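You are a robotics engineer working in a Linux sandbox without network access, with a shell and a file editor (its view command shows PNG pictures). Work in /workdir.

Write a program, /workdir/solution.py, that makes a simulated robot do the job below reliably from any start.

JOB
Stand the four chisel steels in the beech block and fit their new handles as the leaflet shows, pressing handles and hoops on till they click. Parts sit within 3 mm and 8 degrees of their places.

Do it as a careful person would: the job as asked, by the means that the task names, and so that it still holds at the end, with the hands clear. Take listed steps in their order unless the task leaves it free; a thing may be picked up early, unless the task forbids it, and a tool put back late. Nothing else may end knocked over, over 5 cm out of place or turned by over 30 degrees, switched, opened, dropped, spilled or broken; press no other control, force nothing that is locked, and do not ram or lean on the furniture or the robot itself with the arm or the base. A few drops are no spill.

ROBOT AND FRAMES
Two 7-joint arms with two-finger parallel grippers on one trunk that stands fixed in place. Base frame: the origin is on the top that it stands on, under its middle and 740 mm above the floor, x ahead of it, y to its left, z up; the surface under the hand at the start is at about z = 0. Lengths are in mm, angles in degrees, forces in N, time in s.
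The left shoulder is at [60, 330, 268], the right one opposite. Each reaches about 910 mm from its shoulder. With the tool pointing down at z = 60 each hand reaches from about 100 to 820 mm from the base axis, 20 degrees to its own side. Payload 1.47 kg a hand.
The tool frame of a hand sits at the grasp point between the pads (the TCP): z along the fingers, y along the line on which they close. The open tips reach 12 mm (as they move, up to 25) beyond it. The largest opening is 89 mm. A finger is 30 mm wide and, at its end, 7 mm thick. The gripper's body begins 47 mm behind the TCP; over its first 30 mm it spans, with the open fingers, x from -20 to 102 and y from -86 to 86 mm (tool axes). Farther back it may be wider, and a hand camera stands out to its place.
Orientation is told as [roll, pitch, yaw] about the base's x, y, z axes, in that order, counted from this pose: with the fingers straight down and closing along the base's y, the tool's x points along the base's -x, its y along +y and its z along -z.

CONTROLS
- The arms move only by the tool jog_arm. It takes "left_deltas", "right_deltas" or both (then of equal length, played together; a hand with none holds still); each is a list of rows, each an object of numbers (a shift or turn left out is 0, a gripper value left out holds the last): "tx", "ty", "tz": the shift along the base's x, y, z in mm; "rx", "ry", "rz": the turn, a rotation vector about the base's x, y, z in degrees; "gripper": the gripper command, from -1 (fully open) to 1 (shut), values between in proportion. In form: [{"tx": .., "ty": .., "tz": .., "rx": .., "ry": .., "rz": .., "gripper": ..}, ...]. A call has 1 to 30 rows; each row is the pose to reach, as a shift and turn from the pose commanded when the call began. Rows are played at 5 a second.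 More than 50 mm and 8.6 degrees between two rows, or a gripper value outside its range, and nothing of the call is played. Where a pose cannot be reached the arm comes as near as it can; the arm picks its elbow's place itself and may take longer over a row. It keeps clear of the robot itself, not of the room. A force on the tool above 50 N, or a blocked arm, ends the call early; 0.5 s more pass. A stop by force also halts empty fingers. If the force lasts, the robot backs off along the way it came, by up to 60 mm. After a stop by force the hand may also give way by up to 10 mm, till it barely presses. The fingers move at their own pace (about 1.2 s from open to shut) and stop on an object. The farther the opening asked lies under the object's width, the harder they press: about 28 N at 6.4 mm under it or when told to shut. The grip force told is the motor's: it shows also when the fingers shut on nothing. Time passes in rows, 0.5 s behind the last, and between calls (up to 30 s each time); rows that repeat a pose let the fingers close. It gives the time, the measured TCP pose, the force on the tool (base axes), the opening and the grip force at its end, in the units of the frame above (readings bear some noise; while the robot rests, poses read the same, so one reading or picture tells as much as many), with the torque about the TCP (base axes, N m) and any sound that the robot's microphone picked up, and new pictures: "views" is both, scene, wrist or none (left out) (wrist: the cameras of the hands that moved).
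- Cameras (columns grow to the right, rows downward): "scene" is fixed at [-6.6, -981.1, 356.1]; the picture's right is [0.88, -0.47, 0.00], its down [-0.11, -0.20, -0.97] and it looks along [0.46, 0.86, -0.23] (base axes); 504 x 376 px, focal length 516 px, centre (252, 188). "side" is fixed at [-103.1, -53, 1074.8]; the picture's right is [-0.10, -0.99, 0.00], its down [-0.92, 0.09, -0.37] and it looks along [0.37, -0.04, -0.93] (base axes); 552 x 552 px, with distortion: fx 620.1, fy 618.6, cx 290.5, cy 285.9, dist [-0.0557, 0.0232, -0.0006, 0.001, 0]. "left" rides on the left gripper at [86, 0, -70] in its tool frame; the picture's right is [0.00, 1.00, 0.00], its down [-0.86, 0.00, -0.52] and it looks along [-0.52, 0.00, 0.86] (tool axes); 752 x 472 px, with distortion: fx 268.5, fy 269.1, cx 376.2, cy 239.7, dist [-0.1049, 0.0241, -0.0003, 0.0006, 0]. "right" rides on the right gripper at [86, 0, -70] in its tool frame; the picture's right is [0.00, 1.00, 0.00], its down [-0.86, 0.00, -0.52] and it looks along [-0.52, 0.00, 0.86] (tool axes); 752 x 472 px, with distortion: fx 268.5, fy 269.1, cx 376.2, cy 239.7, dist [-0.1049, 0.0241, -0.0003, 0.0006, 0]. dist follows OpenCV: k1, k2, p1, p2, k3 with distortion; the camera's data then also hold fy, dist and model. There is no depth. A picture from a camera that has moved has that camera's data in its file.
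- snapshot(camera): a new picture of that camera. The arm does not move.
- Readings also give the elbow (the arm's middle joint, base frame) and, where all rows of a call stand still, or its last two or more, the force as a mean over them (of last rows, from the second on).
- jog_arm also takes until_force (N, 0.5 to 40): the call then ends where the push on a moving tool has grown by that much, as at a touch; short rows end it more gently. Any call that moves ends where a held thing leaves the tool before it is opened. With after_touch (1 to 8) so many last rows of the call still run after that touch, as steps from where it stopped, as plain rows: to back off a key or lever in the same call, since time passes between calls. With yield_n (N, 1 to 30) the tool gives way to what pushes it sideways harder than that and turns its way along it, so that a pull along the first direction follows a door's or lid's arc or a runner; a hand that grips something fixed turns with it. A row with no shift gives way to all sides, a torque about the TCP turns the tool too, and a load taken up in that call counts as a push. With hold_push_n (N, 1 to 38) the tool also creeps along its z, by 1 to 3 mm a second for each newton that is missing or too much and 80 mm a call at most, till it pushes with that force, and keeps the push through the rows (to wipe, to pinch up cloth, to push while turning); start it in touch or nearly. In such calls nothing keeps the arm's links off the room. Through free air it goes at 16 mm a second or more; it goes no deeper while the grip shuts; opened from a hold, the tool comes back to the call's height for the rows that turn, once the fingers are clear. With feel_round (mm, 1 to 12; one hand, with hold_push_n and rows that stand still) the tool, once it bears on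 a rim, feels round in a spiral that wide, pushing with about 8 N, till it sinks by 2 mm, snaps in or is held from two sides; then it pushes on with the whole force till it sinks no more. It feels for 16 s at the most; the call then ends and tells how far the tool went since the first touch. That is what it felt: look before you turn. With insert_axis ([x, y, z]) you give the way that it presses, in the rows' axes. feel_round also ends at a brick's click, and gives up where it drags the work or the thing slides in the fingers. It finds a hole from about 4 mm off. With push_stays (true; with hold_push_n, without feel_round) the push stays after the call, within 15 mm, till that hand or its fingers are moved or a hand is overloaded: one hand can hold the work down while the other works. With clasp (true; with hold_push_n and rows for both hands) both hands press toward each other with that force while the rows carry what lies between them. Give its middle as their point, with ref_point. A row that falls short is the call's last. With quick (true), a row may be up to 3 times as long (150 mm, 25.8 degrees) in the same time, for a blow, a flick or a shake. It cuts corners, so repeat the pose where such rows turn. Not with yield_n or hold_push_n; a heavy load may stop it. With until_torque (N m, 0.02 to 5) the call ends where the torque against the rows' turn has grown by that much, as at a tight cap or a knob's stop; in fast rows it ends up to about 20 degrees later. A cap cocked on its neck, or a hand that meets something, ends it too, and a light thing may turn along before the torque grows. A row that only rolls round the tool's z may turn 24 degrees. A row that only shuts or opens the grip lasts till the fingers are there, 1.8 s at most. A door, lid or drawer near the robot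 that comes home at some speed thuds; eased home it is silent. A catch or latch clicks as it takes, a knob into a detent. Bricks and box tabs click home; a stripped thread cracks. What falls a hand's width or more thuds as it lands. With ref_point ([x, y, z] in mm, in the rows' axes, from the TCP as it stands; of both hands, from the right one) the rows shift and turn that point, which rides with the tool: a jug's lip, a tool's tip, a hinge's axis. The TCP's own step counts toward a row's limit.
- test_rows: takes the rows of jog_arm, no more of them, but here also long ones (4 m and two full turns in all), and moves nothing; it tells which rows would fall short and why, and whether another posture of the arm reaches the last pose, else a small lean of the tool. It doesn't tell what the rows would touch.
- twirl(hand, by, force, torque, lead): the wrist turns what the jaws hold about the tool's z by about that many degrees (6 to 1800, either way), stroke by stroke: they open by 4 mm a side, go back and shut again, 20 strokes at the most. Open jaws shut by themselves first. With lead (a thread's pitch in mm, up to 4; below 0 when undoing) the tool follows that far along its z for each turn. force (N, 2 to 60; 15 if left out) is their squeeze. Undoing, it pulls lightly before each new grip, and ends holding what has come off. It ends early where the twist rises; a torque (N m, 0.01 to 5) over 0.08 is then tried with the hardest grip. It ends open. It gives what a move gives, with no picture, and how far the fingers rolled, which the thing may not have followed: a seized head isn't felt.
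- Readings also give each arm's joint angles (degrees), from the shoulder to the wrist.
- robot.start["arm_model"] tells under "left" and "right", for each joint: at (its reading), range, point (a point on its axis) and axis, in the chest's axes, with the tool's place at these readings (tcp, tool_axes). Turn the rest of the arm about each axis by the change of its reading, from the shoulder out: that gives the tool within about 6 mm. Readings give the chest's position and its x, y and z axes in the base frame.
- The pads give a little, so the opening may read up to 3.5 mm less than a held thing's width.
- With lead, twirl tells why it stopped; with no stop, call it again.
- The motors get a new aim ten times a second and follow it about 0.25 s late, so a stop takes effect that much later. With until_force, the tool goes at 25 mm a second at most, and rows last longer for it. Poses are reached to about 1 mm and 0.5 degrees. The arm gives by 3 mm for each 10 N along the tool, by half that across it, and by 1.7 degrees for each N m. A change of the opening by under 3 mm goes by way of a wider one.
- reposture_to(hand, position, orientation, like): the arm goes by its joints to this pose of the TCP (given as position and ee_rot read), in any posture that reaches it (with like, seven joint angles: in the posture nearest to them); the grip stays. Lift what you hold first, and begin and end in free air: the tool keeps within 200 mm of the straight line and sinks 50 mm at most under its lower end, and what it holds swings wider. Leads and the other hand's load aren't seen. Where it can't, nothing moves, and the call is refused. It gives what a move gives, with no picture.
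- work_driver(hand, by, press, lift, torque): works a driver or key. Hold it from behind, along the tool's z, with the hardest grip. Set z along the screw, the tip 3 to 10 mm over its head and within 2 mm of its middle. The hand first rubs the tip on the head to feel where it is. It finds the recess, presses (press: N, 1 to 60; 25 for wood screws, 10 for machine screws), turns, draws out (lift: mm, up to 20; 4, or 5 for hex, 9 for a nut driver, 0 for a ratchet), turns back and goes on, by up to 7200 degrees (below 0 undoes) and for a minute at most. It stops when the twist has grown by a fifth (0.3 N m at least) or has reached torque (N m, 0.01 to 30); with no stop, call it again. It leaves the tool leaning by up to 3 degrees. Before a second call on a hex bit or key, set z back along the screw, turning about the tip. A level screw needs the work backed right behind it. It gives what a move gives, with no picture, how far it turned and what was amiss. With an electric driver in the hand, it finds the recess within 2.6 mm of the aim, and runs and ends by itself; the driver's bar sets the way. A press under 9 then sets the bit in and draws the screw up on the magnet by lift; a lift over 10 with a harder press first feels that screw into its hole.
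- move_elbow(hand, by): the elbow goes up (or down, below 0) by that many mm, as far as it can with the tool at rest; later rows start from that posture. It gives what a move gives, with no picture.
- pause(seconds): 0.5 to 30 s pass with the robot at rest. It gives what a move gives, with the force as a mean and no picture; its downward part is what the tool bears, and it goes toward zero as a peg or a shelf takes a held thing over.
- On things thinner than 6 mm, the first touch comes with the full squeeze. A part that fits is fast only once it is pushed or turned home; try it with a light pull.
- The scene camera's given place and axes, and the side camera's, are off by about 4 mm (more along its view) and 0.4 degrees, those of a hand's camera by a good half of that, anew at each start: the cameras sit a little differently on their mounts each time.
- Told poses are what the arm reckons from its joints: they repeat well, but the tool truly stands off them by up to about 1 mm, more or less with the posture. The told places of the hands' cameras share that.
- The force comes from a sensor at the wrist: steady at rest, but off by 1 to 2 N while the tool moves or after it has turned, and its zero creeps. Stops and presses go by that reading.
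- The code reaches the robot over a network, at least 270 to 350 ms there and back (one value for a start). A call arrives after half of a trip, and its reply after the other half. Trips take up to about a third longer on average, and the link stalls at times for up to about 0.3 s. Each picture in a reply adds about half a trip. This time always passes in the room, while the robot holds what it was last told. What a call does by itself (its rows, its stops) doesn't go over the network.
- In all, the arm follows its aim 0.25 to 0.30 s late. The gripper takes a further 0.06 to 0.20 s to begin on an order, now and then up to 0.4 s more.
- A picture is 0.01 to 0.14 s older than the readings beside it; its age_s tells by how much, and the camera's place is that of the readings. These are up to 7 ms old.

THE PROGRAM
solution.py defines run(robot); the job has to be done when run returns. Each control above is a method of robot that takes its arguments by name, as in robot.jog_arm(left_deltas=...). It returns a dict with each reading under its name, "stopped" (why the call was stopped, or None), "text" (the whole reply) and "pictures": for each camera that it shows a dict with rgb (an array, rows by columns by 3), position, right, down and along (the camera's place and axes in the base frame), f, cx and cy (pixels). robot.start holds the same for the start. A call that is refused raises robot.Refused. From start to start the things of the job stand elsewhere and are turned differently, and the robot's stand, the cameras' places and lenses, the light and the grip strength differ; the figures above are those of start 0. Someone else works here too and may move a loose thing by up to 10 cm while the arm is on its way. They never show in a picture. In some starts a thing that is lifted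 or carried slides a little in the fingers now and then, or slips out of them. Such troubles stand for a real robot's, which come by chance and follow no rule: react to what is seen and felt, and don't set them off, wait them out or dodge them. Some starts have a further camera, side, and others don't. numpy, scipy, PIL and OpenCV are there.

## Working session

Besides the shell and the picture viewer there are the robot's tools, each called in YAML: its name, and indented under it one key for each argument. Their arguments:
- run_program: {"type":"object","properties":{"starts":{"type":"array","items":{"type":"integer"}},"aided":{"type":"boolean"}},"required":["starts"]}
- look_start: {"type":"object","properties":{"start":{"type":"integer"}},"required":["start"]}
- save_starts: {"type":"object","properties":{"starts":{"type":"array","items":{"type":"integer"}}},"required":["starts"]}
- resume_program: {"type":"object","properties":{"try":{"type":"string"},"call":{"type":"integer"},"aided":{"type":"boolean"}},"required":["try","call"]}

Start 0 reads:
t: 0.0
left_position: [368.7, 131.5, 346.3]
left_ee_rot: [0.0, 0.0, 0.1]
left_wrist_force: [0.0, 0.0, 0.0]
left_wrist_torque: [0.0, 0.0, 0.0]
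left_gripper_width: 88.9
left_grip_force: 0.1
left_joint angles: [61.1, -23.6, -22.4, 118.6, -8.8, 83.5, -138.6]
left_elbow: [41.9, 402.9, 556.0]
right_position: [340.7, -191.6, 369.5]
right_ee_rot: [0.0, 0.0, 0.0]
right_wrist_force: [0.0, 0.0, 0.0]
right_wrist_torque: [0.0, 0.0, 0.0]
right_gripper_width: 88.9
right_grip_force: 0.0
right_joint angles: [62.7, -35.7, -24.5, 121.9, -14.0, 91.2, -137.9]
right_elbow: [19.1, -457.1, 534.0]
chest position: [0.0, 0.0, 268.0]
chest axes: [[1.0, 0.0004, 0.0], [-0.0004, 1.0, 0.0], [0.0, 0.0, 1.0]]
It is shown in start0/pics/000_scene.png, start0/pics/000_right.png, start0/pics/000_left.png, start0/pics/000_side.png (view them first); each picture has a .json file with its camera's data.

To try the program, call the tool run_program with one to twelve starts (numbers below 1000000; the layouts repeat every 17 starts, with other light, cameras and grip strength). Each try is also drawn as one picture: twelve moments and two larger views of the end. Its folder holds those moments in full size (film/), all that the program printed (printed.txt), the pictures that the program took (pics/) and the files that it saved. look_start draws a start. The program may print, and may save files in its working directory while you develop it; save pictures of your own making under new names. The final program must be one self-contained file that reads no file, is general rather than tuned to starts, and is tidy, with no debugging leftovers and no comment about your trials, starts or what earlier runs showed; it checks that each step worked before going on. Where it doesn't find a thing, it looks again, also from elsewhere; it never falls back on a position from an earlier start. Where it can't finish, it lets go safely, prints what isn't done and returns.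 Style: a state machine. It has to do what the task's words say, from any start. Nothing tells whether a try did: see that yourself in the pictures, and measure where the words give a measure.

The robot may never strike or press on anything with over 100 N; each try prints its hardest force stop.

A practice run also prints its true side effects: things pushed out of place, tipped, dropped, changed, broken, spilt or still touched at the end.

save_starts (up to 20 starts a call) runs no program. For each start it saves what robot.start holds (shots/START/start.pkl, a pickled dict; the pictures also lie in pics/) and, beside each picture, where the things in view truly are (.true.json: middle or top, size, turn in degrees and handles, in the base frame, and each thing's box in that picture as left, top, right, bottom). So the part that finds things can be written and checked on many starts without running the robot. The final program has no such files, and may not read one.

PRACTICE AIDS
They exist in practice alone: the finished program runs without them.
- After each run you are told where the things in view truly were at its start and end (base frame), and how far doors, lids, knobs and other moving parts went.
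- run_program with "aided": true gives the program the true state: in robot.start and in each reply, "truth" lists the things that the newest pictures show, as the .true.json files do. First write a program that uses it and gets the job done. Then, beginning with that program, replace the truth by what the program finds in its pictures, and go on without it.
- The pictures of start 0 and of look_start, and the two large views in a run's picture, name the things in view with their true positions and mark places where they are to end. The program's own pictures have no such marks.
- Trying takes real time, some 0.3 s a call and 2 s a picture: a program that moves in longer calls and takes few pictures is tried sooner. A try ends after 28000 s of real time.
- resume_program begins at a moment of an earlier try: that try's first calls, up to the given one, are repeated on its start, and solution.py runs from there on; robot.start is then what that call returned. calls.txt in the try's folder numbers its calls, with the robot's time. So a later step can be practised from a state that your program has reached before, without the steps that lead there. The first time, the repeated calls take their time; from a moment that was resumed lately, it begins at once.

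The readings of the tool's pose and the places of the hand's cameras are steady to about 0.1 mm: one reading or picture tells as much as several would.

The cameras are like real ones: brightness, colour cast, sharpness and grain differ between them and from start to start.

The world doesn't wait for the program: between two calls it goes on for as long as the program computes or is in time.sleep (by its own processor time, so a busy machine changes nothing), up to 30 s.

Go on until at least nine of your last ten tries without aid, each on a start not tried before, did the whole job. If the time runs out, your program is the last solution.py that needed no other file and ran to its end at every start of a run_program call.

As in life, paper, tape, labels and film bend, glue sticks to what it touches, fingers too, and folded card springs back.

```bash
cd /workdir; ls -laR . | head -60; cat start0/pics/*.json; nproc; free -g; python3 -c "import cv2, scipy, numpy; print(cv2.__version__, scipy.__version__, numpy.__version__)"; pip list 2>/dev/null
```

```text
.:
total 16
drwxr-xr-x  4 agent agent 4096 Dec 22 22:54 .
drwxr-xr-x 22 root  root  4096 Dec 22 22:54 ..
drwxr-xr-x  2 agent agent 4096 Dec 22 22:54 pics
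drwxr-xr-x  3 agent agent 4096 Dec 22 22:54 start0

./pics:
total 8
drwxr-xr-x 2 agent agent 4096 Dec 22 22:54 .
drwxr-xr-x 4 agent agent 4096 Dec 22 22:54 ..

./start0:
total 12
drwxr-xr-x 3 agent agent 4096 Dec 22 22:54 .
drwxr-xr-x 4 agent agent 4096 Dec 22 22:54 ..
drwxr-xr-x 2 agent agent 4096 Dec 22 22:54 pics

./start0/pics:
total 1620
drwxr-xr-x 2 agent agent   4096 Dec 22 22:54 .
drwxr-xr-x 3 agent agent   4096 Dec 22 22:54 ..
-rw-r--r-- 1 agent agent    273 Jan  1  1970 000_left.json
-rw-r--r-- 1 agent agent 457631 Jan  1  1970 000_left.png
-rw-r--r-- 1 agent agent    269 Jan  1  1970 000_right.json
-rw-r--r-- 1 agent agent 440940 Jan  1  1970 000_right.png
-rw-r--r-- 1 agent agent    195 Jan  1  1970 000_scene.json
-rw-r--r-- 1 agent agent 333716 Jan  1  1970 000_scene.png
-rw-r--r-- 1 agent agent    275 Jan  1  1970 000_side.json
-rw-r--r-- 1 agent agent 396871 Jan  1  1970 000_side.png
{"position": [282.8, 130.7, 416.2], "right": [-0.0003, 1.0, -0.0008], "down": [0.8563, 0.0007, 0.5164], "along": [0.5164, -0.0005, -0.8563], "f": 268.5, "cx": 376.2, "cy": 239.7, "fy": 269.1, "dist": [-0.1049, 0.0241, -0.0003, 0.0006, 0], "model": "radial", "age_s": 0.025}{"position": [255.5, -192.3, 438.2], "right": [0.0007, 1.0, -0.0009], "down": [0.856, -0.0, 0.5168], "along": [0.5168, -0.0011, -0.856], "f": 268.5, "cx": 376.2, "cy": 239.7, "fy": 269.1, "dist": [-0.1049, 0.0241, -0.0003, 0.0006, 0], "model": "radial", "age_s": 0.032}{"position": [-6.6, -981.1, 356.1], "right": [0.8826, -0.4701, 0.0], "down": [-0.1078, -0.2024, -0.9733], "along": [0.4576, 0.8591, -0.2293], "f": 516.5, "cx": 252.0, "cy": 188.0, "age_s": 0.049}{"position": [-103.1, -53.0, 1074.8], "right": [-0.1014, -0.9948, 0.0], "down": [-0.924, 0.0941, -0.3705], "along": [0.3686, -0.0376, -0.9288], "f": 620.1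, "cx": 290.5, "cy": 285.9, "fy": 618.6, "dist": [-0.0557, 0.0232, -0.0006, 0.001, 0], "model": "radial", "age_s": 0.044}2
               total        used        free      shared  buff/cache   available
Mem:               3           0           3           0           0           3
Swap:              0           0           0
4.12.0 1.16.1 2.3.5
```

View /workdir/start0/pics/000_scene.png

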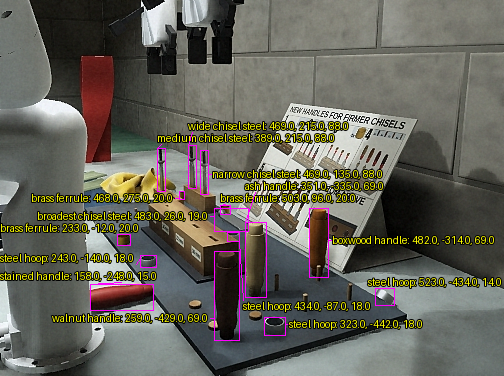

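View /workdir/start0/pics/000_side.png

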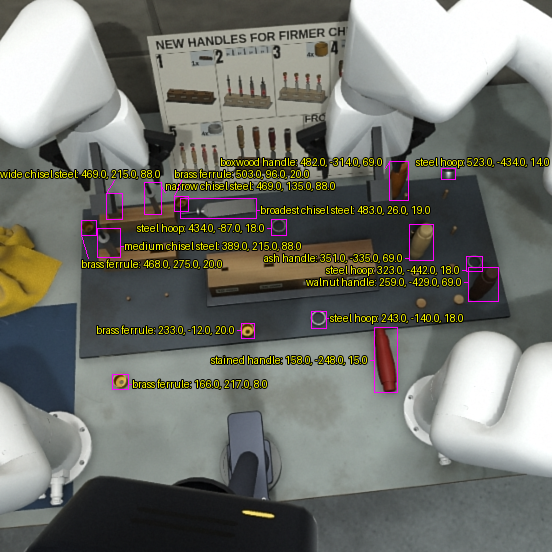

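View /workdir/start0/pics/000_left.png

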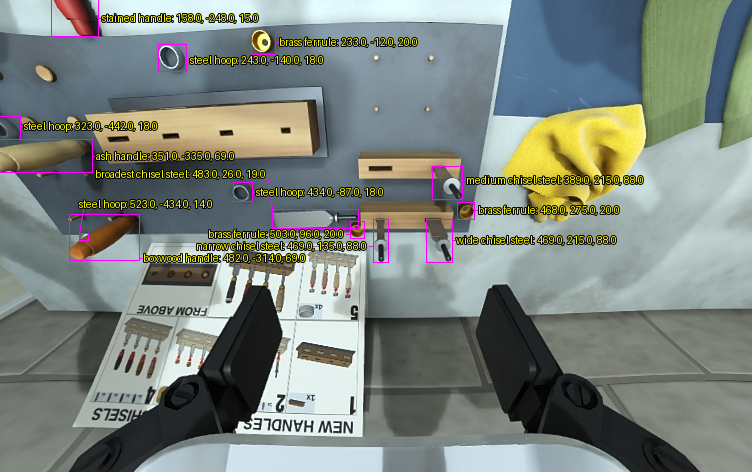

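View /workdir/start0/pics/000_right.png

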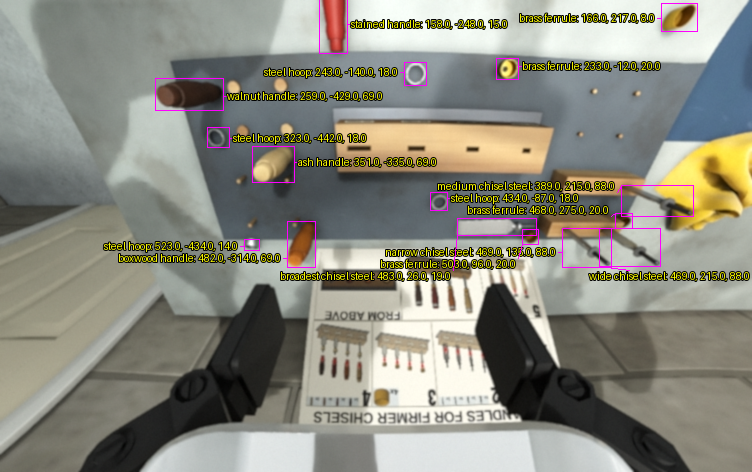

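save_starts:
  starts: [0,1,2,3,4,5,6,7,8,9,10,11,12,13,14,15,16]

```text
shots/0: start.pkl, pics/000_scene.true.json, pics/000_right.true.json, pics/000_left.true.json, pics/000_side.true.json
shots/1: start.pkl, pics/000_scene.true.json, pics/000_right.true.json, pics/000_left.true.json, pics/000_side.true.json
shots/2: start.pkl, pics/000_scene.true.json, pics/000_right.true.json, pics/000_left.true.json, pics/000_side.true.json
shots/3: start.pkl, pics/000_scene.true.json, pics/000_right.true.json, pics/000_left.true.json, pics/000_side.true.json
shots/4: start.pkl, pics/000_scene.true.json, pics/000_right.true.json, pics/000_left.true.json, pics/000_side.true.json
shots/5: start.pkl, pics/000_scene.true.json, pics/000_right.true.json, pics/000_left.true.json, pics/000_side.true.json
shots/6: start.pkl, pics/000_scene.true.json, pics/000_right.true.json, pics/000_left.true.json, pics/000_side.true.json
shots/7: start.pkl, pics/000_scene.true.json, pics/000_right.true.json, pics/000_left.true.json, pics/000_side.true.json
shots/8: start.pkl, pics/000_scene.true.json, pics/000_right.true.json, pics/000_left.true.json, pics/000_side.true.json
shots/9: start.pkl, pics/000_scene.true.json, pics/000_right.true.json, pics/000_left.true.json, pics/000_side.true.json
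shots/10: start.pkl, pics/000_scene.true.json, pics/000_right.true.json, pics/000_left.true.json, pics/000_side.true.json
shots/11: start.pkl, pics/000_scene.true.json, pics/000_right.true.json, pics/000_left.true.json, pics/000_side.true.json
shots/12: start.pkl, pics/000_scene.true.json, pics/000_right.true.json, pics/000_left.true.json, pics/000_side.true.json
shots/13: start.pkl, pics/000_scene.true.json, pics/000_right.true.json, pics/000_left.true.json, pics/000_side.true.json
shots/14: start.pkl, pics/000_scene.true.json, pics/000_right.true.json, pics/000_left.true.json, pics/000_side.true.json
shots/15: start.pkl, pics/000_scene.true.json, pics/000_right.true.json, pics/000_left.true.json, pics/000_side.true.json
shots/16: start.pkl, pics/000_scene.true.json, pics/000_right.true.json, pics/000_left.true.json, pics/000_side.true.json
```

```bash
cd /workdir; ls shots/0 shots/0/pics; cat shots/0/pics/000_side.true.json; python3 -c "
import pickle
s=pickle.load(open('shots/0/start.pkl','rb'))
for k,v in s.items():
    if k=='pictures':
        for c,p in v.items(): print(c,{kk:(vv if kk!='rgb' else vv.shape) for kk,vv in p.items()})
    else: print(k,':',v)
"
```

```text
shots/0:
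pics
start.pkl

shots/0/pics:
000_left.json
000_left.png
000_left.true.json
000_right.json
000_right.png
000_right.true.json
000_scene.json
000_scene.png
000_scene.true.json
000_side.json
000_side.png
000_side.true.json
{"time_s": 0.0, "things": [{"name": "narrow chisel steel", "centre": [469.0, 135.0, 88.0], "size": [19.0, 19.0, 144.0], "yaw": -90.0, "tilt": 1, "foot_top_z": [16.0, 160.0], "box": [144, 182, 161, 214]}, {"name": "brass ferrule", "centre": [468.0, 275.0, 20.0], "size": [23.0, 23.0, 16.0], "yaw": -151.0, "tilt": 0, "foot_top_z": [12.0, 28.0], "box": [81, 220, 96, 235]}, {"name": "medium chisel steel", "centre": [389.0, 215.0, 88.0], "size": [19.0, 19.0, 144.0], "yaw": -90.0, "tilt": 1, "foot_top_z": [16.0, 160.0], "box": [97, 228, 120, 257]}, {"name": "brass ferrule", "centre": [503.0, 96.0, 20.0], "size": [23.0, 23.0, 16.0], "yaw": 45.0, "tilt": 0, "foot_top_z": [12.0, 28.0], "box": [174, 196, 188, 211]}, {"name": "wide chisel steel", "centre": [469.0, 215.0, 88.0], "size": [22.0, 19.0, 144.0], "yaw": -90.0, "tilt": 1, "foot_top_z": [16.0, 160.0], "box": [106, 193, 122, 219]}, {"name": "brass ferrule", "centre": [233.0, -12.0, 20.0], "size": [23.0, 23.0, 16.0], "yaw": -133.0, "tilt": 0, "foot_top_z": [12.0, 28.0], "box": [241, 323, 254, 338]}, {"name": "broadest chisel steel", "centre": [483.0, 26.0, 19.0], "size": [30.0, 19.0, 144.0], "yaw": -176.0, "tilt": 86, "foot_top_z": [4.0, 33.0], "box": [180, 198, 256, 218]}, {"name": "brass ferrule", "centre": [166.0, 217.0, 8.0], "size": [23.0, 23.0, 16.0], "yaw": -59.0, "tilt": 0, "foot_top_z": [0.0, 16.0], "box": [112, 374, 128, 389]}, {"name": "ash handle", "centre": [351.0, -335.0, 69.0], "size": [32.0, 32.0, 114.0], "yaw": -56.0, "tilt": 0, "foot_top_z": [12.0, 127.0], "box": [409, 224, 433, 260]}, {"name":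 "steel hoop", "centre": [434.0, -87.0, 18.0], "size": [28.0, 27.0, 12.0], "yaw": -14.0, "tilt": 0, "foot_top_z": [12.0, 25.0], "box": [271, 219, 286, 235]}, {"name": "boxwood handle", "centre": [482.0, -314.0, 69.0], "size": [32.0, 32.0, 114.0], "yaw": 111.0, "tilt": 0, "foot_top_z": [12.0, 127.0], "box": [389, 161, 408, 200]}, {"name": "steel hoop", "centre": [523.0, -434.0, 14.0], "size": [28.0, 27.0, 12.0], "yaw": -63.0, "tilt": 40, "foot_top_z": [-3.0, 30.0], "box": [441, 168, 455, 179]}, {"name": "stained handle", "centre": [158.0, -248.0, 15.0], "size": [32.0, 32.0, 114.0], "yaw": -92.0, "tilt": 88, "foot_top_z": [-10.0, 39.0], "box": [374, 327, 397, 392]}, {"name": "steel hoop", "centre": [323.0, -442.0, 18.0], "size": [28.0, 27.0, 12.0], "yaw": -139.0, "tilt": 0, "foot_top_z": [12.0, 25.0], "box": [466, 256, 482, 271]}, {"name": "walnut handle", "centre": [259.0, -429.0, 69.0], "size": [32.0, 32.0, 114.0], "yaw": 76.0, "tilt": 0, "foot_top_z": [12.0, 127.0], "box": [468, 267, 498, 301]}, {"name": "steel hoop", "centre": [243.0, -140.0, 18.0], "size": [28.0, 27.0, 12.0], "yaw": 48.0, "tilt": 0, "foot_top_z": [12.0, 25.0], "box": [311, 311, 326, 328]}]}stopped : None
text : t: 0.0
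left_position: [368.7, 131.5, 346.3]
left_ee_rot: [0.0, 0.0, 0.1]
left_wrist_force: [0.0, 0.0, 0.0]
left_wrist_torque: [0.0, 0.0, 0.0]
left_gripper_width: 88.9
left_grip_force: 0.1
left_joint angles: [61.1, -23.6, -22.4, 118.6, -8.8, 83.5, -138.6]
left_elbow: [41.9, 402.9, 556.0]
right_position: [340.7, -191.6, 369.5]
right_ee_rot: [0.0, 0.0, 0.0]
right_wrist_force: [0.0, 0.0, 0.0]
right_wrist_torque: [0.0, 0.0, 0.0]
right_gripper_width: 88.9
right_grip_force: 0.0
right_joint angles: [62.7, -35.7, -24.5, 121.9, -14.0, 91.2, -137.9]
right_elbow: [19.1, -457.1, 534.0]
chest position: [0.0, 0.0, 268.0]
chest axes: [[1.0, 0.0004, 0.0], [-0.0004, 1.0, 0.0], [0.0, 0.0, 1.0]]
t : 0.0
left_position : [368.7, 131.5, 346.3]
left_ee_rot : [0.0, 0.0, 0.1]
left_wrist_force : [0.0, 0.0, 0.0]
left_wrist_torque : [0.0, 0.0, 0.0]
left_gripper_width : 88.9
left_grip_force : 0.1
left_joint angles : [61.1, -23.6, -22.4, 118.6, -8.8, 83.5, -138.6]
left_elbow : [41.9, 402.9, 556.0]
right_position : [340.7, -191.6, 369.5]
right_ee_rot : [0.0, 0.0, 0.0]
right_wrist_force : [0.0, 0.0, 0.0]
right_wrist_torque : [0.0, 0.0, 0.0]
right_gripper_width : 88.9
right_grip_force : 0.0
right_joint angles : [62.7, -35.7, -24.5, 121.9, -14.0, 91.2, -137.9]
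right_elbow : [19.1, -457.1, 534.0]
chest position : [0.0, 0.0, 268.0]
chest axes : [[1.0, 0.0004, 0.0], [-0.0004, 1.0, 0.0], [0.0, 0.0, 1.0]]
scene {'position': array([  -6.6, -981.1,  356.1]), 'right': array([ 0.8826, -0.4701,  0.    ]), 'down': array([-0.1078, -0.2024, -0.9733]), 'along': array([ 0.4576,  0.8591, -0.2293]), 'f': 516.5, 'cx': 252.0, 'cy': 188.0, 'age_s': 0.049, 'rgb': (376, 504, 3)}
right {'position': array([ 255.5, -192.3,  438.2]), 'right': array([ 7.e-04,  1.e+00, -9.e-04]), 'down': array([ 0.856 , -0.    ,  0.5168]), 'along': array([ 0.5168, -0.0011, -0.856 ]), 'f': 268.5, 'cx': 376.2, 'cy': 239.7, 'fy': 269.1, 'dist': array([-0.1049,  0.0241, -0.0003,  0.0006,  0.    ]), 'model': 'radial', 'age_s': 0.032, 'rgb': (472, 752, 3)}
left {'position': array([282.8, 130.7, 416.2]), 'right': array([-3.e-04,  1.e+00, -8.e-04]), 'down': array([8.563e-01, 7.000e-04, 5.164e-01]), 'along': array([ 5.164e-01, -5.000e-04, -8.563e-01]), 'f': 268.5, 'cx': 376.2, 'cy': 239.7, 'fy': 269.1, 'dist': array([-0.1049,  0.0241, -0.0003,  0.0006,  0.    ]), 'model': 'radial', 'age_s': 0.025, 'rgb': (472, 752, 3)}
side {'position': array([-103.1,  -53. , 1074.8]), 'right': array([-0.1014, -0.9948,  0.    ]), 'down': array([-0.924 ,  0.0941, -0.3705]), 'along': array([ 0.3686, -0.0376, -0.9288]), 'f': 620.1, 'cx': 290.5, 'cy': 285.9, 'fy': 618.6, 'dist': array([-0.0557,  0.0232, -0.0006,  0.001 ,  0.    ]), 'model': 'radial', 'age_s': 0.044, 'rgb': (552, 552, 3)}
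arm_model : {'left': {'at': [61.08, -23.59, -22.41, 118.58, -8.83, 83.52, -138.57], 'range': [[-175.0, 175.0], [-116.0, 118.0], [-175.0, 175.0], [-3.0, 181.0], [-175.0, 175.0], [-95.0, 178.0], [-175.0, 175.0]], 'point': [[60.0, 330.0, 0.0], [60.0, 330.0, 0.0], [3.3, 432.6, 268.6], [42.3, 403.4, 288.0], [312.0, 181.6, 325.2], [312.0, 181.6, 325.2], [369.0, 131.4, 228.1]], 'axis': [[0.0, 0.0, -1.0], [0.8753, 0.4836, 0.0], [0.1935, -0.3503, -0.9164], [0.6402, 0.7529, -0.1526], [-0.7454, 0.6569, 0.1135], [0.6612, 0.7502, 0.0], [0.0004, -0.0004, 1.0]], 'slides': [False, False, False, False, False, False, False], 'tcp': [368.9, 131.4, 78.3], 'tool_axes': [[-1.0, -0.0007, 0.0004], [-0.0007, 1.0, 0.0004], [-0.0004, 0.0004, -1.0]]}, 'right': {'at': [62.67, -35.69, -24.47, 121.94, -13.99, 91.18, -137.9], 'range': [[-175.0, 175.0], [-116.0, 118.0], [-175.0, 175.0], [-3.0, 181.0], [-175.0, 175.0], [-95.0, 178.0], [-175.0, 175.0]], 'point': [[60.0, -330.0, 0.0], [60.0, -330.0, 0.0], [-18.5, -481.9, 238.0], [18.6, -457.4, 265.9], [284.2, -242.8, 348.3], [284.2, -242.8, 348.3], [340.6, -191.9, 251.3]], 'axis': [[0.0, 0.0, 1.0], [-0.8883, 0.4592, 0.0], [-0.2679, -0.5183, 0.8122], [-0.6541, 0.7167, 0.2416], [0.742, 0.6701, 0.0211], [-0.6702, 0.7422, 0.0], [0.0004, 0.0003, -1.0]], 'slides': [False, False, False, False, False, False, False], 'tcp': [340.6, -191.8, 101.5], 'tool_axes': [[-1.0, 0.0003, -0.0004], [0.0003, 1.0, 0.0003], [0.0004, 0.0003, -1.0]]}}
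```

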